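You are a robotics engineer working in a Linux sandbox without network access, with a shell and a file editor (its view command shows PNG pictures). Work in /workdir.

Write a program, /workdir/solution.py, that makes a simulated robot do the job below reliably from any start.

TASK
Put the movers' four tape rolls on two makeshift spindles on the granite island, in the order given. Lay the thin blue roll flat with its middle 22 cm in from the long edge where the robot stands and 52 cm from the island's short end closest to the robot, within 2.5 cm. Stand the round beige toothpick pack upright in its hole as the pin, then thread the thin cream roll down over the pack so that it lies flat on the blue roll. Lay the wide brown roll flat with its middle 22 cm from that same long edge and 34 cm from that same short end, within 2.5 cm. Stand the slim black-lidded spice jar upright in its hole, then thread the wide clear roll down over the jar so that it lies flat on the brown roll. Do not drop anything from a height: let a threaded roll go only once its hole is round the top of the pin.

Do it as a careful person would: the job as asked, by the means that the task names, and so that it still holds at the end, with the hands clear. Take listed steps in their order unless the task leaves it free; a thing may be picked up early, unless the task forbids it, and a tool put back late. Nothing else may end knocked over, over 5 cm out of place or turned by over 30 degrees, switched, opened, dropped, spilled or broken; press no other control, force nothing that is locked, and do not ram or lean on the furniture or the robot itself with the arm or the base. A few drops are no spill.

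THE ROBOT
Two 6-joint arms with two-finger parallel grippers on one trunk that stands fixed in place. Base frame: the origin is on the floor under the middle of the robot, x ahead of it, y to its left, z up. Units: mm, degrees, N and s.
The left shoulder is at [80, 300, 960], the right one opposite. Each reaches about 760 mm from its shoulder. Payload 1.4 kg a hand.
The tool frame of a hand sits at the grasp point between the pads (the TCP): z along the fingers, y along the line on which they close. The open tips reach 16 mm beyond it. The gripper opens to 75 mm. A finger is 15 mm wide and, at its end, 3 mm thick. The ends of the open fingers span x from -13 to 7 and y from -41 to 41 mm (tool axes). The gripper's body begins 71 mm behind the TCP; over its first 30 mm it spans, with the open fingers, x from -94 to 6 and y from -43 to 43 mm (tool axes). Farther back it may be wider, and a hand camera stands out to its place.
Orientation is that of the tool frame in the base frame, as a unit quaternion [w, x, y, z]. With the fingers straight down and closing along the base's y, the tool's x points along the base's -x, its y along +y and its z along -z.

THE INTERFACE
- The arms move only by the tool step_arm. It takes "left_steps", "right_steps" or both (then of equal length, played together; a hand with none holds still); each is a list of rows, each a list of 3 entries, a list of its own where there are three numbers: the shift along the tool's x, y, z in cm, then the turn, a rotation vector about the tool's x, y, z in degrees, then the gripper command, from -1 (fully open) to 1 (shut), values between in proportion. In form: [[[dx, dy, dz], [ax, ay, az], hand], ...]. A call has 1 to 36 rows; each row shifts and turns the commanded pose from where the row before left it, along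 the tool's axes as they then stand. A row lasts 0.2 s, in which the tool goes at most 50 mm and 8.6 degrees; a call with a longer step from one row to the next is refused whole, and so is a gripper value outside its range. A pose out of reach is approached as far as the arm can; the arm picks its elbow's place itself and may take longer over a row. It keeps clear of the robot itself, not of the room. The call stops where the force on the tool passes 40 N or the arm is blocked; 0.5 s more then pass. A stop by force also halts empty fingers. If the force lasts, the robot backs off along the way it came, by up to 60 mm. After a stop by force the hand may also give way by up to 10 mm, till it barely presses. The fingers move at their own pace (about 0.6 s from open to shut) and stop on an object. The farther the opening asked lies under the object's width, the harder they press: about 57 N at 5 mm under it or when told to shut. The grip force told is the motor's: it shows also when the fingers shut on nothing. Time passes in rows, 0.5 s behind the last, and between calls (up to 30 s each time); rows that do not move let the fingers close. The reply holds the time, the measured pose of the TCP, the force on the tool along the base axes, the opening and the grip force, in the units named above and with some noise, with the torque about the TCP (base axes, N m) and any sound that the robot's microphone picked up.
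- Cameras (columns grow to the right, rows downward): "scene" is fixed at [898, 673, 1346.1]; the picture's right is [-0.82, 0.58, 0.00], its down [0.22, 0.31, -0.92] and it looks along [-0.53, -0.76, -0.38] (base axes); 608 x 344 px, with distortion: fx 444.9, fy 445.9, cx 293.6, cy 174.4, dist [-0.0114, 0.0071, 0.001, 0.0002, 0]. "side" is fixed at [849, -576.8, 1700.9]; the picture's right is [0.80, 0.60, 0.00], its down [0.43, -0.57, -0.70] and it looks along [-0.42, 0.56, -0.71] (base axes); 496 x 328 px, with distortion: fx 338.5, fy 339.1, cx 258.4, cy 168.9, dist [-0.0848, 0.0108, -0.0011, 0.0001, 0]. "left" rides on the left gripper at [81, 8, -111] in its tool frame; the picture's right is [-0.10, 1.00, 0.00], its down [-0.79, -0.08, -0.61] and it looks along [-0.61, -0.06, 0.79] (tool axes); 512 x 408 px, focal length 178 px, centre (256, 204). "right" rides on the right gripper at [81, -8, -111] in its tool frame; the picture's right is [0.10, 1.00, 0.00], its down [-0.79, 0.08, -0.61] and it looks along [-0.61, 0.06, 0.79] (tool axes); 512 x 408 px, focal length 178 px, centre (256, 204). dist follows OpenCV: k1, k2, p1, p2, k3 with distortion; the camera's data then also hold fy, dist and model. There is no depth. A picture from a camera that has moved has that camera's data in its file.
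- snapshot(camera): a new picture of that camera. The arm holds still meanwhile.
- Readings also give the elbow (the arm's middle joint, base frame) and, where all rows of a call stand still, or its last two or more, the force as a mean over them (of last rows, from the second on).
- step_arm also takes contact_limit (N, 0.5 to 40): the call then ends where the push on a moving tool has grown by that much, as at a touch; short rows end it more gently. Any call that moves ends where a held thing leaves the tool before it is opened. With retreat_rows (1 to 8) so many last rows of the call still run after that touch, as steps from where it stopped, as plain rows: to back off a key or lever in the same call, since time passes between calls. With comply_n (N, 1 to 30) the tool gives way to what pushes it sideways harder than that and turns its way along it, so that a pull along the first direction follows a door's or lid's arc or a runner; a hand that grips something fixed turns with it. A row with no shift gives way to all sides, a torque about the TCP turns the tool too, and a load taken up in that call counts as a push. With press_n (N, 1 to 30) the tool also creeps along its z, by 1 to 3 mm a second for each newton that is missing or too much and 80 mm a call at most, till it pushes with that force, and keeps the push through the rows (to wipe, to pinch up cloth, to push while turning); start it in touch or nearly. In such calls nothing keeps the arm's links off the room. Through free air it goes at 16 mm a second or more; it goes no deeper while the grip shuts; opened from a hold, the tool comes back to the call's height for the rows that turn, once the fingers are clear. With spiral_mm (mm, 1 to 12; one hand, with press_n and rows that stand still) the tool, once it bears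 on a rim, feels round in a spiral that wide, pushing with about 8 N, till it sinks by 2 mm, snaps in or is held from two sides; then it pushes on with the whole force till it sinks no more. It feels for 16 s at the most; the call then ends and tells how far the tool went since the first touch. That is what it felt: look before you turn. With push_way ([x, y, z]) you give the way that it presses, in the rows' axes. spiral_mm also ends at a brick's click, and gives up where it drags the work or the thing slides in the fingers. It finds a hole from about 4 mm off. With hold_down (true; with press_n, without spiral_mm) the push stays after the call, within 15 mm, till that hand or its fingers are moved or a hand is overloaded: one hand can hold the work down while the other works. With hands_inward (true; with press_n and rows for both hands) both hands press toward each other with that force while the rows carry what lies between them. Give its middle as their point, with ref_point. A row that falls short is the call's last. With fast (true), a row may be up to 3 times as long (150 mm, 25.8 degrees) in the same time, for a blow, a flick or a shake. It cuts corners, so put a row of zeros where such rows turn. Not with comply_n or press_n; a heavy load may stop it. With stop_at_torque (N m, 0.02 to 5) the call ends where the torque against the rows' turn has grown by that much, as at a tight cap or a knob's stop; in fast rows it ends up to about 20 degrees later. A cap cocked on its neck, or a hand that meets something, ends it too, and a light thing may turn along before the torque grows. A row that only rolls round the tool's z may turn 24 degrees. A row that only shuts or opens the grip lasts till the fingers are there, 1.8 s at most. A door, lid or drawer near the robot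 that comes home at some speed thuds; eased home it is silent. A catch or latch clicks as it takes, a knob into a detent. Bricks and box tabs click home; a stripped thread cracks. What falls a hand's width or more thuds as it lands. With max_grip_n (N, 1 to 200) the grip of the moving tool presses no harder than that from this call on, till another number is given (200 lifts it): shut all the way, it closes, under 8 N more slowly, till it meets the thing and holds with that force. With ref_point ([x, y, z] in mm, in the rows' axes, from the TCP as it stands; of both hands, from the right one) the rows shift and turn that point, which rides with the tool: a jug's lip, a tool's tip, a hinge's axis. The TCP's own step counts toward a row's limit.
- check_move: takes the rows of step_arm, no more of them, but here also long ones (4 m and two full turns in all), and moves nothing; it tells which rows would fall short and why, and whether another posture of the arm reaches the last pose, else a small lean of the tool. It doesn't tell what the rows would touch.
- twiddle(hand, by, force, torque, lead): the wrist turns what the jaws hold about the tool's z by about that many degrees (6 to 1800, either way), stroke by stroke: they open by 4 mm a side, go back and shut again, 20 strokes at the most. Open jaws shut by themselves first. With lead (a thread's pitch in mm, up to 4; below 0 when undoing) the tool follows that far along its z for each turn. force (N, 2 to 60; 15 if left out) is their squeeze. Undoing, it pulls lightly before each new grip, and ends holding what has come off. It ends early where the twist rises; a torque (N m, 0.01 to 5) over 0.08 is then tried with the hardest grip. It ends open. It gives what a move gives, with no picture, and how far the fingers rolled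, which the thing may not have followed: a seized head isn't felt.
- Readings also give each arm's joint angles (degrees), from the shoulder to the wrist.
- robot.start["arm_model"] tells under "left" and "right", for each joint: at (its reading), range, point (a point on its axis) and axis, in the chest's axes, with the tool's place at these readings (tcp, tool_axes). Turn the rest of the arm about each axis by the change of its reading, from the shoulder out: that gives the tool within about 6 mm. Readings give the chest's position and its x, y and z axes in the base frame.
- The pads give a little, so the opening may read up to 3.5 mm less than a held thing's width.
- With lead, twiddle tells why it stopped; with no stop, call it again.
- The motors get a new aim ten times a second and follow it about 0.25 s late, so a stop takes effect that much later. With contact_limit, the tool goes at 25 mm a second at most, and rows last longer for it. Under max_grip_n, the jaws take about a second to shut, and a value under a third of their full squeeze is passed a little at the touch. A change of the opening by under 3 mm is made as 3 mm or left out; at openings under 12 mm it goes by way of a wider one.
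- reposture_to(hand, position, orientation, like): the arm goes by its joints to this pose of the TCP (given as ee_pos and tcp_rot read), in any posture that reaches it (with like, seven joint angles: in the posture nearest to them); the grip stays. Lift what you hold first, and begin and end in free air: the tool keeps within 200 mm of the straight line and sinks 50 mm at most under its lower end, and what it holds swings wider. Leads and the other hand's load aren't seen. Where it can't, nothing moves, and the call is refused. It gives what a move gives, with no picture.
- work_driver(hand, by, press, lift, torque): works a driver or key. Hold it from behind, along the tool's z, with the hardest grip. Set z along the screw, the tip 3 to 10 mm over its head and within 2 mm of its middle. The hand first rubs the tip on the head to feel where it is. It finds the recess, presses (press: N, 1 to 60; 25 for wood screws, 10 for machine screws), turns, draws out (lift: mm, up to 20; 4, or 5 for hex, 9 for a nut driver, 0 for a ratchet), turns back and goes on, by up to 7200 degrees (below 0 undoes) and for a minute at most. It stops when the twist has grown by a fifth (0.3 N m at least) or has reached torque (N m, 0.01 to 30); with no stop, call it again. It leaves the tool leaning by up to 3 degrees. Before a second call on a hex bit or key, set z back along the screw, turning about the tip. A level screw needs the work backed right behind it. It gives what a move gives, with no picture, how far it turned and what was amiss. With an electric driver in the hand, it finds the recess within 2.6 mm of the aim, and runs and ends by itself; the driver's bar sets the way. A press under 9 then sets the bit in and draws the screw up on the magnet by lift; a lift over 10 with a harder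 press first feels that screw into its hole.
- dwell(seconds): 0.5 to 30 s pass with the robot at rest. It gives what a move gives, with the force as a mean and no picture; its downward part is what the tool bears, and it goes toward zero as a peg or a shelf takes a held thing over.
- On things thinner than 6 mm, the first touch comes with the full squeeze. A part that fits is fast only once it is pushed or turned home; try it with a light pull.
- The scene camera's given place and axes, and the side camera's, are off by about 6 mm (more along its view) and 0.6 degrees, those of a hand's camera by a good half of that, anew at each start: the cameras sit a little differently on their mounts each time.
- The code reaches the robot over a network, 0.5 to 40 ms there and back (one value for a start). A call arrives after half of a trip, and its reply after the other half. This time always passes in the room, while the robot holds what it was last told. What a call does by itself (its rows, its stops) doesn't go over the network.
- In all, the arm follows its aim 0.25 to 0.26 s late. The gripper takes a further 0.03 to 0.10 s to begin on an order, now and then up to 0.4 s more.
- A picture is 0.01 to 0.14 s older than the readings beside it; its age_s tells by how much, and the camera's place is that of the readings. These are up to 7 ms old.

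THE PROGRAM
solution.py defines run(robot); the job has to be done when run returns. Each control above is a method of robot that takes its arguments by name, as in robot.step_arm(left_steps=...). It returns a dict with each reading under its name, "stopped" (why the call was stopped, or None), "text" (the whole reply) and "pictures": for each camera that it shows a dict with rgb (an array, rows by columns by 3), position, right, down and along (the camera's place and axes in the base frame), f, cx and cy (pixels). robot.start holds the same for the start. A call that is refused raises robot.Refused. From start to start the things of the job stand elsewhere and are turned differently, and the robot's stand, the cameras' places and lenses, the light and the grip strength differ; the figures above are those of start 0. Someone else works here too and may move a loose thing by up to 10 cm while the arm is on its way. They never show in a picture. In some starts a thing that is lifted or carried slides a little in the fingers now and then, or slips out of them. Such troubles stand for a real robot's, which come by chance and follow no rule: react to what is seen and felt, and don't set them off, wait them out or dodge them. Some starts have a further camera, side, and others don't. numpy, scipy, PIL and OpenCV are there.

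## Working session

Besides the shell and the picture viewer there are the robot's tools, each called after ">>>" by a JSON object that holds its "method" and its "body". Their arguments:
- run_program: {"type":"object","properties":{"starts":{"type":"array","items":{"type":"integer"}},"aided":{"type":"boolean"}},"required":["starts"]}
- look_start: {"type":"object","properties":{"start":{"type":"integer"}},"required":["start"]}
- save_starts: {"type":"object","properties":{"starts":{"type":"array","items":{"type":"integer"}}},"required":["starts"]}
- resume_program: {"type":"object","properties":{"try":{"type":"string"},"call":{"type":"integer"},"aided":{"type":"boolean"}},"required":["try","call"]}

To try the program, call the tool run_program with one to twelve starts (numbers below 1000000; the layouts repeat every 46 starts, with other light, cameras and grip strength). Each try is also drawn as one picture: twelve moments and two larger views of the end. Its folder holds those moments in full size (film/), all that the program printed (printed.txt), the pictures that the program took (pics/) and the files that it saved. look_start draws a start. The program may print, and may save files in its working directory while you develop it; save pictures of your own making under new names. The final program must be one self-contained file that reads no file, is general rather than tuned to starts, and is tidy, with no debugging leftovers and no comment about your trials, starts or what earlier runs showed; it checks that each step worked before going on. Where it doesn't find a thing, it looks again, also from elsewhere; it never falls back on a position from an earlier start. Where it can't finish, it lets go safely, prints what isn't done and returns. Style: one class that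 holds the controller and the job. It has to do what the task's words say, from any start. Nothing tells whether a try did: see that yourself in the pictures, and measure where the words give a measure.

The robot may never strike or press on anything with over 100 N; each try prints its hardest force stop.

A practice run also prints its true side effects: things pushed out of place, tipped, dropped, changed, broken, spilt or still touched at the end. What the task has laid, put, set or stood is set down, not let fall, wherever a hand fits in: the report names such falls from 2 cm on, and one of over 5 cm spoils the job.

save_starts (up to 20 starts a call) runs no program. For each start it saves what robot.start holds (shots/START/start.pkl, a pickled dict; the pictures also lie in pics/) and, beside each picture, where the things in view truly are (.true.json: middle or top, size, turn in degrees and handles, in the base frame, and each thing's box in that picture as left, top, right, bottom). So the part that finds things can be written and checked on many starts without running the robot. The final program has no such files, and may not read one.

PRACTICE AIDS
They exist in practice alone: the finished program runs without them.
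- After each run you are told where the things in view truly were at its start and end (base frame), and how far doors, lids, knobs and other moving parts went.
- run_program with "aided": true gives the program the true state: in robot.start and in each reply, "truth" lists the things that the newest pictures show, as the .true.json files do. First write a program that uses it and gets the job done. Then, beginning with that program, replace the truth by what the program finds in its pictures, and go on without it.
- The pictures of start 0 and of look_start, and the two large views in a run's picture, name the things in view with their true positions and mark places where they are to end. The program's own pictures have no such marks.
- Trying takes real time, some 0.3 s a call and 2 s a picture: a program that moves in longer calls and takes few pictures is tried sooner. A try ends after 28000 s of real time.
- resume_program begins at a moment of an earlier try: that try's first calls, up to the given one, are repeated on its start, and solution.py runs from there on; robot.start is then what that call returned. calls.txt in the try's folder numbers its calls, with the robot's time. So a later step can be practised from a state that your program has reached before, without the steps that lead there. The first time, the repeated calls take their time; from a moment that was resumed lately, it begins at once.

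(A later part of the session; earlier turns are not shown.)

```bash
cd /workdir; cat src/head.py src/init.py src/see.py
```

```text
"""Threads four tape rolls on two makeshift spindles on the granite island.

Things are round, so a pose is six numbers: the middle of the foot and the axis. One Kalman filter holds
these poses, the island's corner and the error of every camera. Units are mm and degrees.
"""
import contextlib
import itertools
from types import SimpleNamespace as Record

import cv2
import numpy as np
from scipy.spatial import KDTree
from scipy.spatial.transform import Rotation

TOP, SLAB = 914.0, 30.0
UP = np.array([0.0, 0.0, 1.0])
HANDS = {"left": 1, "right": -1}
HAND_ERROR = np.array([5, 5, 7, 3, 3, 3.0])
HAND_DRIFT = np.array([1.8, 1.8, 1.8, 0.4, 0.4, 0.4])
CAMERA_ERROR = np.array([6, 6, 6, 0.5, 0.5, 0.5])

# The island's edges: a point counted from the corner, and the direction with the top on its right.
EDGES = {"long edge": ((0, -450, 0), (0, 1, 0)), "short end": ((240, 0, 0), (1, 0, 0))}

# Mean and spread of log brightness, warmth, tint and upright stripes, with the granite's colour as zero.
PAINTS = {
    "granite": ((0, 0, 0, -0.45), (0.11, 0.04, 0.012, 0.45)),
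    "shade": ((-0.3, 0.02, 0.015, -0.4), (0.2, 0.06, 0.025, 0.55)),
    "glare": ((0.3, -0.11, -0.01, -0.3), (0.16, 0.06, 0.016, 0.6)),
    "blue": ((-0.65, -0.56, -0.12, -0.4), (0.25, 0.1, 0.07, 0.8)),
    "blue top": ((-0.15, -0.52, -0.09, -0.4), (0.2, 0.14, 0.08, 0.9)),
    "cream": ((0, -0.045, -0.029, -0.5), (0.17, 0.026, 0.009, 0.6)),
    "cream top": ((0.43, -0.09, -0.043, -0.5), (0.09, 0.03, 0.015, 0.9)),
    "brown": ((-0.72, 0.45, 0.01, -0.2), (0.17, 0.09, 0.025, 0.8)),
    "brown top": ((-0.22, 0.3, 0.025, -0.6), (0.17, 0.13, 0.028, 0.8)),
    "clear": ((-0.3, 0.35, -0.125, -0.3), (0.17, 0.06, 0.025, 0.8)),
    "clear top": ((0.17, 0.24, -0.125, -0.6), (0.11, 0.09, 0.035, 0.9)),
    "card": ((-0.55, 0.165, -0.01, -0.6), (0.22, 0.04, 0.018, 0.7)),
    "card top": ((0.07, 0.14, -0.045, -0.6), (0.15, 0.08, 0.03, 1.0)),
    "sticks": ((-0.1, -0.01, 0.002, 0.65), (0.17, 0.027, 0.01, 0.55)),
    "stick tips": ((0.45, -0.09, -0.03, -0.2), (0.07, 0.028, 0.024, 0.6)),
    "label": ((0.05, -0.13, -0.005, -0.1), (0.26, 0.04, 0.02, 0.8)),
    "spice": ((-1.05, 0.13, 0.6, -0.3), (0.42, 0.1, 0.17, 0.9)),
    "lid": ((-1.45, -0.14, 0.02, -0.4), (0.5, 0.07, 0.055, 1.0)),
    "lid top": ((-0.6, -0.21, -0.005, -0.6), (0.2, 0.05, 0.025, 0.8)),
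}
UNGLARED = np.float32([-0.05, 0.026, 0])
PAINT = {name: index for index, name in enumerate(PAINTS)}
TELLING = np.array([0.4 if name.startswith(("card", "label", "lid")) else 1 for name in PAINTS] + [0, 0])
STONE, NOTHING = len(PAINTS), len(PAINTS) + 1


def thing(*tubes):
    """A thing made of tubes: outer radius, inner radius, bottom, top, paint of the wall, paint of the top."""
    return Record(tubes=[(*tube[:4], PAINT[tube[4]], PAINT[tube[5]]) for tube in tubes],
                  radius=tubes[0][0], hole=tubes[-1][1], height=tubes[-1][3])


def roll(paint, radius, height):
    top = paint + " top"
    return thing((radius, 44, 1.4, height - 1.4, paint, top), (44, 41, 0, height, top, top),
                 (41, 38, 0, height, "card", "card top"))


THINGS = {
    "blue": roll("blue", 50, 24),
    "brown": roll("brown", 54, 48),
    "clear": roll("clear", 54, 48),
    "jar": thing((22, 0, 3, 13, "spice", "spice"), (22, 0, 13, 71, "label", "spice"), (22, 0, 71, 76, "spice", "spice"),
                 (19.6, 0, 76, 86.5, "spice", "spice"), (19.5, 0, 86.5, 99.3, "lid", "lid top")),
    "cream": roll("cream", 50, 24),
    "pack": thing((30.7, 0, 1.5, 67, "sticks", "stick tips")),
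}

# The steps in their order. Per thing: what it goes into or onto, the height at which it rests, how far over
# that it is let go, and how far over that it clears what is there.
STEPS = {
    "blue": Record(hosts=(), level=0, fall=0, rise=20, task="lay the blue roll in its place"),
    "pack": Record(hosts=("blue",), level=0, fall=0, rise=38, task="stand the toothpick pack in the blue roll"),
    "cream": Record(hosts=("blue", "pack"), level=24, fall=15, rise=55, task="thread the cream roll over the pack"),
    "brown": Record(hosts=(), level=0, fall=0, rise=20, task="lay the brown roll in its place"),
    "jar": Record(hosts=("brown",), level=0, fall=0, rise=62, task="stand the spice jar in the brown roll"),
    "clear": Record(hosts=("brown", "jar"), level=48, fall=0, rise=65, task="thread the clear roll over the jar"),
}
ASIDE = Record(hosts=(), level=0, fall=0, rise=20)
SITES = {"blue": (220, -520), "brown": (220, -340)}

# One finger's outline as the hand camera sees it, in tool axes with y counted from the pad.
FINGER = np.array([(-53, 0, -55), (-8, 0, 14.4), (7.5, 0, 16), (6, 2.4, 16), (5.3, 7.6, -10.6), (6.5, 24.4, -53.6),
                   (8, 24, -66), (-60, 24, -70)])

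# Balls round the hand (x, y, z, radius in tool axes): one finger, counted from its pad, and the rest.
FINGER_BALLS = np.array([(-1, 2, 11, 6), (-3, 3, -2, 10), (-8, 6, -20, 15), (-16, 12, -40, 22), (-16, 14, -62, 24),
                         (-55, 10, -62, 24)])
HAND_BALLS = np.array([(-20, 22, -88, 30), (-20, -22, -88, 30), (-68, 22, -88, 30), (-68, -22, -88, 30),
                       (-44, 0, -130, 35), (-44, 0, -170, 42), (-44, 0, -240, 45),
                       (20, 4, -122, 10), (45, 6, -122, 10), (65, 7, -122, 10), (88, 8, -120, 17)])
HEADINGS = np.arange(-50, 51, 10)
IMPOSSIBLE = 1000

# Where the left hand waits and where else it looks from: place, heading and tilt. The right one mirrors it.
LOOKOUTS = [((330, 400, 1080), -15, 25), ((420, 170, 1110), -15, 35), ((360, 600, 1080), 5, 30)]


def unit(vectors):
    return vectors / (np.linalg.norm(vectors, axis=-1, keepdims=True) + 1e-12)


def turn(rotation_vector):
    return Rotation.from_rotvec(rotation_vector, degrees=True).as_matrix()


def twist(axes):
    return Rotation.from_matrix(axes).as_rotvec(degrees=True)


def frame(point, axes=np.eye(3)):
    """One frame, or a stack of them."""
    result = np.zeros(max(np.shape(point)[:-1], axes.shape[:-2], key=len) + (4, 4))
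    result[..., :3, :3], result[..., :3, 3], result[..., 3, 3] = axes, point, 1
    return result


def facing(heading, tilt):
    """The tool's axes with the fingers tilted from straight down toward a heading."""
    return turn([0, 0, heading]) @ turn([0, 180 - tilt, 0])


def between(start, end, pace):
    """Frames that lead evenly from one to the other, without the first."""
    shift, swing = end[:3, 3] - start[:3, 3], twist(start[:3, :3].T @ end[:3, :3])
    count = 1 + int(max(np.linalg.norm(shift) / pace, np.linalg.norm(swing) / 7))
    shares = np.arange(1, count + 1)[:, None] / count
    return frame(start[:3, 3] + shares * shift, start[:3, :3] @ turn(shares * swing))


def carried(by, pose):
    """A thing's pose, given in the frame `by`, in that frame's parent."""
    return np.r_[by[:3, :3] @ pose[:3] + by[:3, 3], by[:3, :3] @ pose[3:]]


def blur(image, sigma):
    return cv2.GaussianBlur(image, (0, 0), sigma)


def project(view, points):
    depth = points[..., 2:]
    return np.where(depth > 5, points[..., :2] / np.maximum(depth, 5) * view.focal + view.centre, -99)


def cells(view, points):
    """Row and column of the pixels that show the points; those outside land on the unusable border."""
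    scale = view.focal / np.maximum(points[..., 2], 0.01)
    return tuple(np.clip(points[..., i] * scale + float(view.centre[i] + 0.5), 0, size - 1).astype(np.int32)
                 for i, size in zip((1, 0), view.usable.shape))


def sample(image, pixels):
    return cv2.remap(image, pixels.astype(np.float32), None, cv2.INTER_LINEAR, borderMode=cv2.BORDER_REPLICATE)


def cast(name, pose, rays):
    """How far along each ray from the camera it meets the thing, and the paint there."""
    foot, axis, shape = pose[:3], unit(pose[3:]), THINGS[name]
    depth, paint = np.full(len(rays), np.inf), np.full(len(rays), NOTHING)
    middle = foot + axis * shape.height / 2
    if middle @ middle - np.max(unit(rays) @ middle, initial=0) ** 2 > shape.radius ** 2 + shape.height ** 2 / 4:
        return depth, paint
    eye_height, rise = -foot @ axis, rays @ axis + 1e-9
    eye, flat = -foot - eye_height * axis, rays - rise[:, None] * axis
    a, b = (flat ** 2).sum(1) + 1e-9, flat @ eye

    def within(radius):
        root = np.sqrt(np.maximum(b * b - a * (eye @ eye - radius ** 2), 0))
        return (-b - root) / a, (-b + root) / a

    for outer, inner, bottom, top, wall, face in shape.tubes:
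        ends = (bottom - eye_height) / rise, (top - eye_height) / rise
        enter, leave = within(outer)
        enter, leave = np.maximum(enter, np.minimum(*ends)), np.minimum(leave, np.maximum(*ends))
        hole = within(inner)
        enter = np.where((enter > hole[0]) & (enter < hole[1]), hole[1], enter)
        hit = (enter > 0) & (enter < leave) & (enter < depth)
        depth[hit], paint[hit] = enter[hit], np.where(enter == ends[1], face, wall)[hit]
    return depth, paint


def climb(score, start, spread, rounds, rng):
    """Cross-entropy search for the best score; `score` gets the present guess and the tries round it."""
    best, scatter = start, 2 * spread
    for _ in range(rounds):
        tries = best + rng.standard_normal((240, len(start))) @ np.linalg.cholesky(scatter).T
        surprise = ((tries - start) * np.linalg.solve(spread, (tries - start).T).T).sum(1)
        elite = tries[np.argsort(0.004 * surprise - score(best, tries))[:14]]
        best, scatter = elite.mean(0), 1.5 * np.cov(elite.T) + 0.1 * scatter
    return best


class Job:
    def __init__(self, robot):
        self.robot, self.now, self.rng = robot, robot.start, np.random.default_rng(0)
        pictures = robot.start["pictures"]
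        self.fixed = [camera for camera in pictures if camera not in HANDS]
        self.part = {name: 6 * i + np.arange(6) for i, name in enumerate([*THINGS, *HANDS, *self.fixed])}
        size = 6 * len(self.part) + 3
        self.part.update({name: [size - 1 - i] for i, name in enumerate([*EDGES, "yaw"])})
        self.state, self.doubt = np.zeros(size), np.zeros((size, size))
        self.found, self.unsure, self.held, self.granite, self.arms, self.setbacks = set(), set(THINGS), {}, {}, {}, 0
        self.assume("long edge", 300, 300)
        self.assume("short end", 250, 300)
        self.assume("yaw", 0, 0.5)
        for camera in self.fixed:
            self.assume(camera, 0, CAMERA_ERROR)
        for hand in HANDS:
            self.assume(hand, 0, HAND_ERROR)
            tool = self.reading(hand)
            self.arms[hand] = Record(mount=np.linalg.inv(tool) @ self.camera_frame(pictures[hand]),
                                     mount_error=np.zeros(3), seen_at=tool, aim=tool, jaws=75, parked=False,
                                     straight=False,
                                     chain=self.chain(robot.start["arm_model"][hand], robot.start["chest position"]))

    def reading(self, hand):
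        w, x, y, z = self.now[hand + "_tcp_rot"]
        return frame(self.now[hand + "_ee_pos"], Rotation.from_quat([x, y, z, w]).as_matrix())

    # ---- Pictures

    def develop(self, camera, picture):
        """Turns a picture into maps of how much each pixel looks like each paint."""
        rgb, centre = np.asarray(picture["rgb"]), np.array([picture["cx"], picture["cy"]], float)
        focal = picture["f"]
        if picture.get("dist") is not None:
            lens = lambda fy: np.array([[focal, 0, centre[0]], [0, fy, centre[1]], [0, 0, 1]])
            maps = cv2.initUndistortRectifyMap(lens(picture["fy"]), np.array(picture["dist"], float), None,
                                               lens(focal), rgb.shape[1::-1], cv2.CV_32FC1)
            rgb = cv2.remap(rgb, *maps, cv2.INTER_CUBIC)
        view = Record(camera=camera, focal=focal, centre=centre, told=self.camera_frame(picture), missed=set(),
                      usable=np.pad(np.ones(np.array(rgb.shape[:2]) - 4, bool), 2))
        red, green, blue = np.log(rgb.astype(np.float32) + 12).transpose(2, 0, 1)
        warmth = green - blue
        colour = np.dstack([(red + 2 * green + blue) / 4, warmth, red - green - 0.55 * warmth])
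        fingers = np.zeros(rgb.shape[:2], np.uint8)
        if camera in HANDS:
            view.tool = view.told @ np.linalg.inv(self.arms[camera].mount)
            self.drift(camera, view.tool)
            for outline in self.fingers(camera):
                pixels = project(view, outline - self.arms[camera].mount_error).round().astype(np.int32)
                cv2.fillConvexPoly(fingers, cv2.convexHull(pixels), 1)
            fingers[int(pixels[6, 1]):] = 1
            fingers = cv2.dilate(fingers, np.ones((5, 5), np.uint8))
        place = self.placed(view, self.state)
        top = np.dstack(np.broadcast_arrays(*np.ogrid[390:900:8, -550:170:8], TOP)).reshape(-1, 3)
        top = (top - place[:3, 3]) @ place[:3, :3]
        bare = (view.usable & (fingers == 0))[cells(view, top)]
        bare[bare] = self.scenery(self.poses(view), top[bare])[1] == NOTHING
        stone = blur(colour, 0.8)[cells(view, top[bare])]
        if camera in self.granite:
            stone = stone[abs(stone[:, 1] - self.granite[camera][1] + 0.03) < 0.13]
        if len(stone) > 150:
            warmest = np.argsort(stone[:, 1])[int(0.6 * len(stone)):int(0.95 * len(stone))]
            self.granite[camera] = np.median(stone[warmest], 0) - UNGLARED
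        view.colour = colour - self.granite.get(camera, np.median(colour, (0, 1)))
        smooth = blur(view.colour, 0.7)
        grey = (smooth[..., 0] < -0.3) & (abs(smooth[..., 1] + 0.2) < 0.16) & (abs(smooth[..., 2]) < 0.08)
        view.usable &= cv2.dilate(fingers & grey, np.ones((5, 5), np.uint8)) == 0
        view.paints = self.paint_maps([*smooth.transpose(2, 0, 1), self.stripes(view, place[2, :3])])
        return view

    @staticmethod
    def camera_frame(picture):
        axes = np.array([picture["right"], picture["down"], picture["along"]]).T
        return frame(picture["position"], Rotation.from_matrix(axes).as_matrix())

    @staticmethod
    def stripes(view, up):
        """Log ratio of the contrast across the upright direction to that along it."""
        rows, columns = np.indices(view.usable.shape)
        angle = np.arctan2(up[1] - (rows - view.centre[1]) / view.focal * up[2],
                           up[0] - (columns - view.centre[0]) / view.focal * up[2]).astype(np.float32)
        dx, dy = (cv2.Scharr(view.colour[..., 0].copy(), -1, *order) / 32 for order in ((1, 0), (0, 1)))
        across, along = dx * np.sin(angle) - dy * np.cos(angle), dx * np.cos(angle) + dy * np.sin(angle)
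        return np.log((blur(abs(across), 1.8) + 0.002) / (blur(abs(along), 1.8) + 0.002))

    @staticmethod
    def paint_maps(features):
        density = np.array([(1 + sum(((x - m) / s) ** 2 for x, m, s in zip(features, mean, spread)) / 12) ** -8
                            / (34 * float(np.prod(spread))) for mean, spread in PAINTS.values()])
        stone = density[0] + 0.25 * density[1] + 0.1 * density[2]
        warm = np.exp(-((features[1] - 0.03) / 0.13) ** 4 - (features[2] / 0.07) ** 4)
        return np.concatenate([density / (density + stone + 0.5), [warm, 0 * warm]])

    def fingers(self, hand):
        """Both fingers' outlines in the frame of the hand's camera, as it is told."""
        mount = self.arms[hand].mount
        outline = FINGER + [0, self.now[hand + "_grip_width"] / 2, 0]
        return [(outline * [1, side, 1] - mount[:3, 3]) @ mount[:3, :3] for side in (1, -1)]

    def calibrate(self, view):
        """Finds from the fingers' outline how the camera really sits on its hand."""
        steps = np.linspace(0.1, 0.9, 6)[:, None, None]
        points, outward = [], []
        for side, outline in zip((1, -1), self.fingers(view.camera)):
            runs = np.diff(outline[:6], axis=0)
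            points.append(outline[:5] + steps * runs)
            outward.append(unit(side * np.cross(runs, points[-1])[..., :2]))
        points, outward = np.reshape(points, (-1, 3)), np.reshape(outward, (-1, 2))
        light = np.minimum(view.colour[..., 0], -0.3)

        def contrast(_, errors, gap):
            pixels = project(view, points - errors[:, None])
            return 2 * (sample(light, pixels + gap * outward) - sample(light, pixels - gap * outward)).mean(1)

        rough = climb(lambda *args: contrast(*args, 3), np.zeros(3), 9 * np.eye(3), 3, self.rng)
        self.arms[view.camera].mount_error = climb(lambda *args: contrast(*args, 1), rough, 4 * np.eye(3), 5, self.rng)

    # ---- Fitting one thing in one picture; poses are in the camera's frame

    @staticmethod
    def scenery(poses, rays):
        """Depth and paint of the first thing on each ray."""
        depth, paint = np.full(len(rays), np.inf), np.full(len(rays), NOTHING)
        for name, pose in poses.items():
            own_depth, own_paint = cast(name, pose, rays)
            paint, depth = np.where(own_depth < depth, own_paint, paint), np.minimum(own_depth, depth)
        return depth, paint

    def patch(self, name, pose, others):
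        """Points on the thing and beside it, with the paint that they should and should not show."""
        if name in EDGES:
            points, normals = self.outline(name, pose, others)[:2]
            sides = np.array([-0.025, -0.008, 0.008, 0.025])
            on = np.repeat(sides < 0, len(points)) / 120
            return Record(points=np.vstack([points + side * points[:, 2:] * normals for side in sides]),
                          paint=np.full(len(on), STONE), on=on, off=on[::-1])
        shape, axis = THINGS[name], unit(pose[3:])
        middle = pose[:3] + axis * shape.height / 2
        across = unit(np.cross(axis, middle))
        upward = unit(np.cross(middle, across))
        tall = shape.height / 2 * abs(axis @ upward) + shape.radius * abs(axis @ unit(middle))
        count = np.arange(520)
        spots = (2 * np.c_[count / len(count), count * 0.618034 % 1] - 1) * [shape.radius + 10, tall + 10] * 1.15
        rays = middle + spots @ [across, upward]
        depth, paint = cast(name, pose, rays)
        on, cover = np.isfinite(depth), self.scenery(others, rays)[0]
        if not on.any():
            return Record(points=rays, paint=paint, on=0.0 * count, off=0.0 * count)
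        weight = on / np.sqrt(np.bincount(paint)[paint]) * TELLING[paint]
        gaps, nearest = KDTree(spots[on]).query(spots[~on])
        paint[~on] = paint[on][nearest]
        off = np.zeros(len(rays))
        off[~on] = np.exp(-gaps / 12) * TELLING[paint[~on]]
        return Record(points=rays * np.where(on, depth, 1)[:, None], paint=paint,
                      on=weight / weight.sum() * (depth < cover), off=off / (off.sum() + 1e-9) * np.isinf(cover))

    @staticmethod
    def rate(view, patch, pose, tries):
        """How well the picture shows the patch when its thing is moved from the pose to each try (up to 1)."""
        arms, leans = patch.points - pose[:3], (tries[:, 3:] - pose[3:])[..., None]
        turns = np.eye(3) + leans * pose[3:] - pose[3:, None] * leans.transpose(0, 2, 1)
        rows, columns = cells(view, (turns @ arms.T + tries[:, :3, None]).astype(np.float32).transpose(0, 2, 1))
        usable = view.usable[rows, columns]
        match = view.paints[patch.paint, rows, columns] * usable
        on, off = (match @ weight / (0.7 * (usable @ weight) + 0.3) for weight in (patch.on, patch.off))
        return on - off

    def outline(self, name, pose, others):
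        """The thing's visible edges: points, normals, the paints behind and ahead, the length each stands for."""
        foot, axis = pose[:3], unit(pose[3:])
        if name in EDGES:
            points = foot + np.linspace(-0.92, 0.92, 60)[:, None] * np.linalg.norm(EDGES[name][0]) * axis
            points = points[self.scenery(others, points)[1] == NOTHING]
            return (points, unit(np.cross(axis, points)), *(np.full(len(points), x) for x in (STONE, NOTHING, 6)))
        across = unit(np.cross(axis, foot))
        toward = np.cross(axis, across)
        angles = (np.arange(40)[:, None] + 0.5) * np.pi / 20
        ring, tubes = np.cos(angles) * toward + np.sin(angles) * across, THINGS[name].tubes
        parts = [(foot + radius * ring + height * axis, np.cross(axis, ring), radius * np.pi / 20) for radius, height
                 in sorted({(radius, height) for tube in tubes for radius in tube[:2] if radius for height in tube[2:4]})]
        for (radius, _, bottom, top, *_), side in itertools.product(tubes, (1, -1)):
            near = min(radius / max(-foot @ toward, 1e-6), 1)
            rim = foot + radius * (near * toward + side * np.sqrt(1 - near ** 2) * across)
            heights = np.arange(bottom + 2, top, 4)[:, None]
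            parts.append((rim + heights * axis, np.tile(axis, (len(heights), 1)), 4))
        points, runs = (np.vstack([part[i] for part in parts]) for i in (0, 1))
        normals = np.cross(runs, unit(points))
        lengths = np.concatenate([np.full(len(part[0]), part[2]) for part in parts]) * np.linalg.norm(normals, axis=1)
        normals = unit(normals)
        depth, paint = self.scenery({**others, name: pose}, np.vstack([points - 0.3 * normals, points + 0.3 * normals]))
        behind, ahead = paint.reshape(2, -1)
        seen = (behind != ahead) & ((1 - depth.reshape(2, -1).min(0)) * np.linalg.norm(points, axis=1) < 7)
        return points[seen], normals[seen], behind[seen], ahead[seen], lengths[seen]

    @staticmethod
    def trace(view, points, normals, behind, ahead, reach):
        """For each edge point: how many pixels along its normal the picture has that edge, and how clearly."""
        way, steps = unit(normals[:, :2]), np.arange(-reach - 2, reach + 2.1, 0.5)
        lines = project(view, points)[:, None] + steps[:, None] * way[:, None]
        colour = sum(sample(view.colour, lines + shift * way[:, None, ::-1] * [1, -1]) for shift in (-1.3, 0, 1.3)) / 3
        slope = np.linalg.norm((colour[:, 6:-2] - colour[:, 2:-6]) * [1, 2, 3], axis=2)
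        columns, rows = np.clip(lines + 0.5, 0, np.array(view.usable.shape[::-1]) - 1).astype(int).transpose(2, 0, 1)
        change = view.paints[ahead[:, None], rows, columns] - view.paints[behind[:, None], rows, columns]
        steps = steps[4:-4]
        strength = slope / (slope + 0.15) * np.clip(0.15 + change[:, 8:] - change[:, :-8], 0.02, 1)
        each, best = np.arange(len(points)), (strength * np.exp(-0.5 * (steps / reach) ** 2)).argmax(1)
        nearby = np.clip(best[:, None] + np.arange(-3, 4), 0, len(steps) - 1)
        peak = slope[each[:, None], nearby] ** 4 + 1e-12
        offset = (peak * steps[nearby]).sum(1) / peak.sum(1)
        return offset, np.minimum(3 * strength[each, best], 1), view.usable[rows, columns][:, 3:-3].all(1)

    def snap(self, view, name, start, spread, others):
        """Draws a pose onto the picture's edges; gives it with its covariance and the share of edges that fit."""
        pose, prior, known, fitting = start, np.linalg.inv(2 * spread), 0, 0
        for reach in (4, 3, 2, 2):
            points, normals, behind, ahead, lengths = self.outline(name, pose, others)
            if len(points) < 6:
                break
            offset, clarity, usable = self.trace(view, points, normals, behind, ahead, reach)
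            scale = view.focal / np.maximum(points[:, 2], 5)
            shift = normals * (scale / np.maximum(np.linalg.norm(normals[:, :2], axis=1), 0.1))[:, None]
            arms = points - pose[:3]
            rows = np.c_[shift, shift * (arms @ pose[3:])[:, None] - (shift @ pose[3:])[:, None] * arms]
            share = np.minimum(lengths * scale / 6, 1) * usable
            step = np.zeros(6)
            for _ in range(4):
                agreement = clarity / (1 + ((offset - rows @ step) / (0.3 * reach + 0.3)) ** 2) ** 2
                known = rows.T @ (rows * (share * (agreement + 0.03))[:, None])
                step = np.linalg.solve(known + prior, rows.T @ (share * agreement * offset) + prior @ (start - pose))
            pose, fitting = pose + step, share @ agreement / (share.sum() + 1)
            pose[3:] = unit(pose[3:])
        return pose, np.linalg.inv(known + prior / 100), fitting

    def fit(self, view, name, start, spread, others):
        """The thing's pose near `start`, first by its colours and then by its edges."""
        score = lambda pose, tries: self.rate(view, self.patch(name, pose, others), pose, tries)
        pose = climb(score, start, spread, 4, self.rng)
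        pose, noise, fitting = self.snap(view, name, pose, spread, others)
        colours = score(pose, pose[None])[0]
        return Record(pose=pose, noise=noise, colours=colours, edges=fitting, quality=(colours + fitting) / 2)

    def scan(self, view, name, spots, others):
        """The best looking places for the upright thing among spots on the top."""
        eye = np.linalg.inv(self.placed(view, self.state))
        poses = np.c_[spots @ eye[:3, :3].T + eye[:3, 3], np.tile(eye[:3, 2], (len(spots), 1))]
        poses, spots = (array[view.usable[cells(view, poses[:, :3])] & (poses[:, 2] > 60)] for array in (poses, spots))
        blocks, scores = spots[:, :2] // 80 @ [1, 100], np.zeros(len(spots))
        for block in np.unique(blocks):
            inside = poses[blocks == block]
            scores[blocks == block] = self.rate(view, self.patch(name, inside.mean(0), others), inside.mean(0), inside)
        found = []
        while len(found) < 3 and scores.size and scores.max() > 0.12:
            found.append(spots[scores.argmax()])
            scores[np.linalg.norm(spots - found[-1], axis=1) < 50] = 0
        return found
```

```bash
cd /workdir; cat src/know.py src/plan.py
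```

```text
    # ---- The filter

    def assume(self, name, value, deviations):
        """Sets one part of the state anew, unrelated to the rest."""
        part = self.part[name]
        self.state[part], self.doubt[part], self.doubt[:, part] = value, 0, 0
        self.doubt[part, part] = np.square(deviations)

    def loosen(self, name, deviations):
        self.doubt[self.part[name], self.part[name]] += np.square(deviations)

    def stand(self, name, foot, deviation):
        """Notes that a thing stands upright about there."""
        self.assume(name, np.r_[foot, UP], [deviation, deviation, 0.5, 0.005, 0.005, 0])
        self.found.add(name)

    def drift(self, hand, tool):
        """A hand's error changes as it moves, and wildly so along the arm where the elbow is nearly straight."""
        arm = self.arms[hand]
        change = np.linalg.inv(arm.seen_at) @ tool
        way = np.linalg.norm(change[:3, 3]) / 100 + Rotation.from_matrix(change[:3, :3]).magnitude() / 0.3
        kept = np.exp(-(0.3 + way) * (HAND_DRIFT / HAND_ERROR) ** 2 / 2)
        wild = np.interp(self.reach(hand, np.array([arm.seen_at, tool])).min(), [2, 8, 40], [25, 10, 0])
        part, outward, arm.seen_at = self.part[hand], self.outward(hand, tool[:3, 3]), tool
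        self.state[part] *= kept
        self.doubt[part] *= kept[:, None]
        self.doubt[:, part] *= kept
        self.loosen(hand, HAND_ERROR * np.sqrt(1 - kept ** 2))
        self.doubt[np.ix_(part[:3], part[:3])] += wild ** 2 * (np.outer(outward, outward) + 0.12 * np.diag(UP))

    def truly(self, camera, told, state):
        error = state[self.part[camera]]
        return frame(told[:3, 3] + error[:3], told[:3, :3] @ turn(error[3:]))

    def placed(self, view, state):
        """Where the view's camera really was."""
        if view.camera not in HANDS:
            return self.truly(view.camera, view.told, state)
        arm = self.arms[view.camera]
        return self.truly(view.camera, view.tool, state) @ arm.mount @ frame(arm.mount_error)

    def island(self, state):
        """The frame of the island's near corner."""
        x, y, yaw = (state[self.part[name][0]] for name in (*EDGES, "yaw"))
        return frame(turn(yaw * UP) @ [x, y, TOP], turn(yaw * UP))

    def expected(self, view, name, state):
        """The pose of a thing or an island's edge in the camera's frame; a held thing's state is in tool axes."""
        if name in EDGES:
            island, (middle, run) = self.island(state), np.array(EDGES[name], float)
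            outside = (view.told[:3, 3] - island[:3, 3]) @ np.cross(UP, run) > 0
            pose = carried(island, np.r_[middle - SLAB * outside * UP, run])
        else:
            pose = state[self.part[name]]
        if name in self.held:
            arm = self.arms[self.held[name]]
            if self.held[name] == view.camera:
                return carried(np.linalg.inv(arm.mount @ frame(arm.mount_error)), pose)
            pose = carried(self.truly(self.held[name], self.reading(self.held[name]), state), pose)
        return carried(np.linalg.inv(self.placed(view, state)), pose)

    def poses(self, view, but=None):
        return {name: self.expected(view, name, self.state) for name in THINGS if name in self.found and name != but}

    def linearise(self, view, name, state):
        pose, slopes = self.expected(view, name, state), np.zeros((6, len(state)))
        for part in {view.camera, name, self.held.get(name, "yaw")}:
            for index in self.part[part]:
                nudged = state + 1e-3 * (np.arange(len(state)) == index)
                slopes[:, index] = (self.expected(view, name, nudged) - pose) * 1e3
        return pose, slopes

    @staticmethod
    def slack(pose):
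        """Covariance of what the plain shapes leave unexplained."""
        result = np.diag([0.3 + pose[:3] @ pose[:3] * 0.002 ** 2] * 3 + [0.015 ** 2] * 3)
        result[:3, :3] += np.outer(pose[:3], pose[:3]) * 0.012 ** 2
        return result

    def measure(self, view, name):
        """Fits a thing or an edge near where it is expected; None where too little of it is in view."""
        pose, slopes = self.linearise(view, name, self.state)
        others = self.poses(view, name)
        patch = self.patch(name, pose, others)
        if patch.on @ view.usable[cells(view, patch.points)] < 0.25:
            return None
        return self.fit(view, name, pose, slopes @ self.doubt @ slopes.T + self.slack(pose), others)

    def absorb(self, view, name, sight):
        """Corrects the state by a sighting, unless the two contradict each other."""
        state, noise = self.state, sight.noise + self.slack(sight.pose)
        for _ in range(3):
            pose, slopes = self.linearise(view, name, state)
            news = sight.pose - pose - slopes @ (self.state - state)
            weight = np.linalg.inv(slopes @ self.doubt @ slopes.T + noise)
            gain = self.doubt @ slopes.T @ weight
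            state = self.state + gain @ news
        sight.surprise = news @ weight @ news
        if sight.surprise > 30:
            return False
        doubt = self.doubt - gain @ slopes @ self.doubt
        self.state, self.doubt = state, (doubt + doubt.T) / 2
        return True

    def candidates(self, view, name, around=None):
        """Sightings of an upright thing anywhere on the top, or within a hand's breadth of a place; best first."""
        x, y = self.island(self.state)[:2, 3]
        y = y if "short end" in self.found else 700
        spots = np.dstack(np.broadcast_arrays(*np.ogrid[x + 10:920:7, -650:y - 10:7], TOP)).reshape(-1, 3)
        if around is not None:
            spots = spots[np.linalg.norm(spots - around, axis=1) < 160]
        for other in self.found & set(THINGS) - set(self.held) - {name}:
            gap = np.linalg.norm((spots - self.state[self.part[other]][:3])[:, :2], axis=1)
            spots = spots[(gap > THINGS[name].radius + THINGS[other].radius - 20)
                          | (gap < abs(THINGS[name].hole - THINGS[other].hole) / 2)]
        if STEPS[name].level and self.found >= set(STEPS[name].hosts):
            spots = np.vstack([spots, self.goal(name)])
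        kept, sights = (self.state.copy(), self.doubt.copy(), set(self.found)), []
        for spot in self.scan(view, name, spots, self.poses(view, name)):
            self.stand(name, spot, 12)
            sights.append(self.measure(view, name))
            if sights[-1]:
                sights[-1].spot = spot
        self.state, self.doubt, self.found = kept
        return sorted(filter(None, sights), key=lambda sight: -sight.quality)

    # ---- Looking

    def follow(self, view, name):
        """Sees a known thing or edge where it is expected, and learns from it; notes it if its place is empty."""
        if name in THINGS:
            self.loosen(name, [1, 1, 1, 0.025, 0.025, 0.025] if name in self.held else [0.3, 0.3, 0, 0, 0, 0])
        sight = self.measure(view, name)
        plain = bool(sight) and min(sight.colours, sight.edges) > 0.25 and sight.quality > 0.35
        good = plain and self.absorb(view, name, sight)
        if sight and not good and (plain or sight.quality < 0.3):
            view.missed.add(name)
        self.note(view, name, sight, good)
        return good

    def search(self, view, name, quality):
        """Looks for a thing that is not where it was, or has not been seen yet."""
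        if name in self.held:
            self.loosen(name, [7, 7, 7, 0.15, 0.15, 0.15])
            return self.follow(view, name)
        around = self.state[self.part[name]][:3] if name in self.found else None
        for sight in self.candidates(view, name, around)[:1]:
            self.note(view, name + "?", sight, sight.quality > quality)
            if sight.quality > quality:
                self.stand(name, sight.spot, 40)
                return self.absorb(view, name, sight)
        return False

    def search_edge(self, view, name):
        """Slides an edge across the picture to where the granite ends."""
        kept, scores = self.state[self.part[name]], {}
        for place in np.arange(*((200, 520) if name == "long edge" else (60, 800)), 6.0):
            self.assume(name, place, 12)
            pose = self.expected(view, name, self.state)
            scores[place] = self.rate(view, self.patch(name, pose, self.poses(view)), pose, pose[None])[0]
        self.assume(name, max(scores, key=scores.get), 12)
        sight = self.measure(view, name)
        self.note(view, name + "?", sight, True)
        self.assume(name, kept, 300)
        if sight and sight.colours > 0.45 and sight.edges > 0.35:
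            self.assume(name, max(scores, key=scores.get), 50)
            self.absorb(view, name, sight)
            self.found.add(name)

    def study(self, view, wanted=(), edges=False):
        """Learns what a view shows, surest things first; gives the names of those seen."""
        def prominence(name):
            pose = self.expected(view, name, self.state)
            patch = self.patch(name, pose, self.poses(view, name))
            shown = patch.on @ view.usable[cells(view, patch.points)]
            return shown / np.linalg.norm(pose[:3]) * (1 if THINGS[name].hole else 0.4)

        order = sorted(self.found & set(THINGS), key=prominence, reverse=True)
        seen = {name for name in order if self.follow(view, name)}
        if view.camera in HANDS and view.missed - set(self.held) and seen <= set(self.held):
            doubt = self.doubt.copy()
            self.loosen(view.camera, 1.5 * HAND_ERROR)
            seen |= {name for name in order if name not in self.held and self.follow(view, name)}
            if seen <= set(self.held):
                self.doubt = doubt
        lost = [name for name in THINGS if name in {*wanted, *view.missed} - seen]
        seen |= {name for name in lost if self.search(view, name, 0.4 if name in wanted else 0.55)}
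        for name in EDGES if edges else ():
            if name in self.found:
                self.follow(view, name)
            elif name == "long edge" or "long edge" in self.found:
                self.search_edge(view, name)
        return seen

    def note(self, view, name, sight, good):
        pass

    def grabbed(self, name, hand):
        """Notes that a thing now rides with the hand."""
        self.assume(name, carried(np.linalg.inv(self.tool(hand)), self.pose(name)), [4, 4, 4, 0.06, 0.06, 0.06])
        self.held[name] = hand

    def tool(self, hand):
        """Where the hand really is."""
        return self.truly(hand, self.reading(hand), self.state)

    def pose(self, name):
        """A thing's pose in the base frame."""
        pose, hand = self.state[self.part[name]], self.held.get(name)
        return carried(self.tool(hand), pose) if hand else pose.copy()

    # ---- Planning; `tools` are true frames of a hand, `aims` are frames as its motors read them

    @staticmethod
    def chain(model, chest):
        """An arm as three links in the upright plane that its first joint turns."""
        points, axes, joints = np.add(model["point"], chest), np.array(model["axis"]), [1, 3, 4]
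        wrist = points[6] + axes[6] * ((points[5] - points[6]) @ axes[6])
        flat = [complex((point - points[0]) @ np.cross(axes[1], UP), point[2]) for point in (*points[joints], wrist)]
        return Record(base=points[0], shoulder=flat[0], links=np.diff(flat), at=np.array(model["at"])[joints],
                      limits=np.array(model["range"])[joints], wrist=model["tool_axes"] @ (wrist - chest - model["tcp"]))

    def outward(self, hand, points):
        return unit((points - self.arms[hand].chain.base) * [1, 1, 0])

    def aims(self, hand, tools):
        error = self.state[self.part[hand]]
        return frame(-error[2] * UP) @ tools @ frame(np.zeros(3), turn(-error[3:]))

    def reach(self, hand, aims):
        """About how many mm the arm has to spare at each aim."""
        chain = self.arms[hand].chain
        wrist = aims[..., :3, 3] + aims[..., :3, :3] @ chain.wrist
        outward, lengths = self.outward(hand, wrist), abs(chain.links)
        x, y, z, place = ((v * outward).sum(-1) + 1j * v[..., 2]
                          for v in (*np.moveaxis(aims[..., :3, :3], -1, 0), wrist - chain.base * [1, 1, 0]))
        span = place - lengths[2] * z / abs(z) - chain.shoulder
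        cosine = (lengths[0] ** 2 + abs(span) ** 2 - lengths[1] ** 2) / (2 * lengths[0] * abs(span))
        upper = lengths[0] * np.exp(1j * (np.angle(span) + np.arccos(np.clip(cosine, -1, 1))))
        joints = chain.at - np.diff(np.angle(np.stack([upper, span - upper, z], -1) / chain.links, True), prepend=0)
        bend, spin = np.arccos(np.minimum(abs(z), 1)), np.arctan2((y / z).imag, -(x / z).imag)
        degrees = np.minimum(np.minimum(joints - chain.limits[:, 0], chain.limits[:, 1] - joints).min(-1),
                             np.minimum(85 - np.degrees(bend), 115 - abs(np.degrees(spin))))
        return np.minimum(lengths[:2].sum() - abs(span), 3 * degrees)

    def balls(self, hand, jaws):
        finger = FINGER_BALLS + [0, jaws / 2, 0, 0]
        return np.vstack([finger, finger * [1, -1, 1, 1], HAND_BALLS * [1, HANDS[hand], 1, 1]])

    def load(self, name):
        """Balls along the rims of a held thing, in tool axes."""
        shape, ring = THINGS[name], turn(np.arange(0, 360, 30)[:, None] * UP)[:, :, 0]
        rims = np.vstack([(shape.radius - 8) * ring + height * UP for height in (10, shape.height - 10)])
        body = np.linalg.inv(self.grip(name))
        return np.c_[rims @ body[:3, :3].T + body[:3, 3], np.full(len(rims), 10)]

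    def room(self, tools, balls, ignored):
        """How far the balls stay from the top and from the things on it."""
        points = (tools[..., :3, :3] @ balls[:, :3].T).swapaxes(-1, -2) + tools[..., None, :3, 3]
        gaps = points[..., 2] - TOP + 10
        for name in self.found & set(THINGS) - set(self.held) - set(ignored):
            offsets = points - self.pose(name)[:3]
            beside = np.hypot(offsets[..., 0], offsets[..., 1]) - THINGS[name].radius
            above = offsets[..., 2] - THINGS[name].height
            gaps = np.minimum(gaps, np.where(np.minimum(beside, above) > 0, np.hypot(beside, above),
                                             np.maximum(beside, above)))
        return (gaps - balls[:, 3]).min(-1)

    @staticmethod
    def grips(name):
        """Ways to take a thing, as tool frames counted from its foot, and their costs.

        A roll is pinched by its wall, a pin near its top; a pin at arm's length with the fingertips alone.
        """
        shape, ways = THINGS[name], []
        for tilt in range(20, 54, 3) if shape.hole else range(29, 90, 3):
            axes = facing(0, tilt)
            if shape.hole:
                depth = 12 + shape.height / 8
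                for side in (1, -1):
                    tip = [0.35 * depth * np.tan(np.radians(tilt)), side * ((shape.radius + shape.hole) / 2 - 1.5),
                           shape.height - depth]
                    ways.append((frame(tip - axes @ [3, 0, 16], axes), 0.2 * tilt))
            else:
                sine, cosine = axes[0, 2], -axes[2, 2]
                depths = {14 if name == "pack" else 6 + 10 * cosine: 0, 4 - 16 * cosine: 15}
                ways += [(frame([-short, 0, shape.height - depth], axes), 0.2 * tilt + 0.08 * short ** 2 + extra)
                         for short in (0, 6, 12, 17, 21) for depth, extra in depths.items()
                         if short <= 21 * sine + 2 and (short > 10 or not extra)]
        return map(np.array, zip(*ways))

    def grip(self, name):
        """The tool's frame counted from the foot of the thing that it holds."""
        foot, axis = np.split(self.state[self.part[name]], 2)
        axis = unit(axis)
        ahead = unit(np.cross([0, 1, 0], axis))
        return np.linalg.inv(frame(foot, np.array([ahead, np.cross(axis, ahead), axis]).T))

    @staticmethod
    def backed(tools, up, back=0):
        """Tools raised, and drawn back against their heading."""
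        return frame(up * UP - back * unit(np.cross(tools[..., :3, 1], UP))) @ tools

    def stance(self, plan, up=0, back=0):
        return self.backed(frame(self.pose(plan.name)[:3]) @ plan.stance, up, back)

    def stances(self, hand, name, grips, foot, step=None):
        """For each grip the heading's turn and the cost of taking the thing at a place, or of putting it there."""
        shape, outward = THINGS[name], self.outward(hand, foot)
        turns = turn((np.degrees(np.arctan2(outward[1], outward[0])) + HEADINGS)[:, None] * UP)
        tools = frame(foot, turns)[:, None] @ grips
        if step:
            way, jaws = [(step.fall, 0), (step.rise + 5, 0)], 24 if shape.hole else 75
        else:
            way, jaws = [(0, 0), (35, 0) if shape.hole else (15, 55)], 46 if shape.hole else 75
        path = np.stack([self.backed(tools, *offset) for offset in way])
        reach = self.reach(hand, self.aims(hand, path)).min(0)
        room = self.room(path, self.balls(hand, jaws), (name, *step.hosts) if step and shape.hole else [name]).min(0)
        barred = (reach < -25) | (room < -2) if name in self.held else (reach < -10) | (room < 3)
        cost = (0.05 * abs(HEADINGS[:, None]) + 0.04 * np.maximum(25 - reach, 0) ** 2 + 4 * np.maximum(-reach, 0)
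                + 0.04 * np.maximum(25 - room, 0) ** 2 + IMPOSSIBLE * barred)
        return turns[cost.argmin(0)], cost.min(0) + IMPOSSIBLE * (self.gap(name, foot, step) < 8)

    def gap(self, name, foot, step):
        """How far from the others a thing would stand that is put there."""
        others = self.found & set(THINGS) - {name, *step.hosts} if step else ()
        return min((np.linalg.norm((self.pose(other)[:3] - foot)[:2]) - THINGS[other].radius - THINGS[name].radius
                    for other in others), default=np.inf)

    def plan(self, name, target, step, hands=HANDS):
        """The cheapest hand and grip that carry a thing to a place."""
        source, (grips, own_costs) = self.pose(name)[:3], self.grips(name)
        middle, plans = np.mean([self.goal(site) for site in SITES], 0), []
        for hand in hands:
            turns, costs = self.stances(hand, name, grips, source)
            costs += own_costs + self.stances(hand, name, grips, target, step)[1]
            costs += 4 * (grips[:, 1, 3] * (source - middle)[1] > 44 * 200)
            costs += self.rng.uniform(0, min(self.setbacks, 4), len(costs))
            best = costs.argmin()
            plans.append(Record(name=name, hand=hand, step=step, target=target, cost=costs[best],
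                                stance=frame(np.zeros(3), turns[best]) @ grips[best]))
        return min(plans, key=lambda plan: plan.cost)

    def spare_spots(self, name):
        """Free places on the top for setting a thing aside."""
        island = self.island(self.state)
        spots = [carried(island, np.r_[x, y, 0, UP])[:3] for x in (80, 150, 220) for y in range(-740, -79, 60)]
        return [spot for spot in spots if self.gap(name, spot, ASIDE) > 35
                and all(np.linalg.norm(spot - self.goal(site)) > 140 for site in SITES)]

    def choose(self, name):
        """The next carry toward a step: the step itself, or one that sets its thing or an obstacle aside."""
        direct = lambda: self.plan(name, self.goal(name), STEPS[name])
        best = direct()
        for other in list(STEPS)[list(STEPS).index(name):]:
            kept = self.pose(other)
            for spot in self.spare_spots(other) if best.cost > 50 else ():
                plan = self.plan(other, spot, ASIDE)
                self.state[self.part[other][:3]] = spot
                plan.cost += 15 + direct().cost
                self.state[self.part[other]] = kept
                best = min(best, plan, key=lambda plan: plan.cost)
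        if best.cost >= IMPOSSIBLE:
            self.unsure.add(name)
            raise RuntimeError(f"the {name} is out of reach or hemmed in")
        return best

    def route(self, hand, goal):
        """Corners of a short way to the goal that keeps the hand and its load off everything."""
        start, balls = self.tool(hand), self.balls(hand, self.now[hand + "_grip_width"])
        balls = np.vstack([balls, *(self.load(name) for name in self.held if self.held[name] == hand)])
        ends = np.array([start, goal])
        at_ends = np.minimum(self.room(ends, balls, ()), 25)
        offsets = (0, 0), (30, 0), (60, 0), (100, 0), (30, 30), (60, 40), (100, 60), (60, 90), (110, 110), (150, 150)
        raised = [[frame(up * UP - back * self.outward(hand, end[:3, 3])) @ end for up, back in offsets] for end in ends]

        def cost(corners):
            path = np.concatenate([between(*leg, 15) for leg in itertools.pairwise([start, *corners])])
            from_ends = np.linalg.norm(path[:, None, :3, 3] - ends[:, :3, 3], axis=2)
            wanted = np.minimum((at_ends + 0.4 * from_ends).min(1), 30)
            return (np.linalg.norm(np.diff(path[:, :3, 3], axis=0, prepend=ends[:1, :3, 3]), axis=1).sum()
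                    + 60 * np.maximum(wanted - self.room(path, balls, ()), 0).max()
                    + 500 * np.maximum(1 - self.reach(hand, self.aims(hand, path)), 0).max())

        return min(((*pair, goal) for pair in itertools.product(*raised)), key=cost)
```

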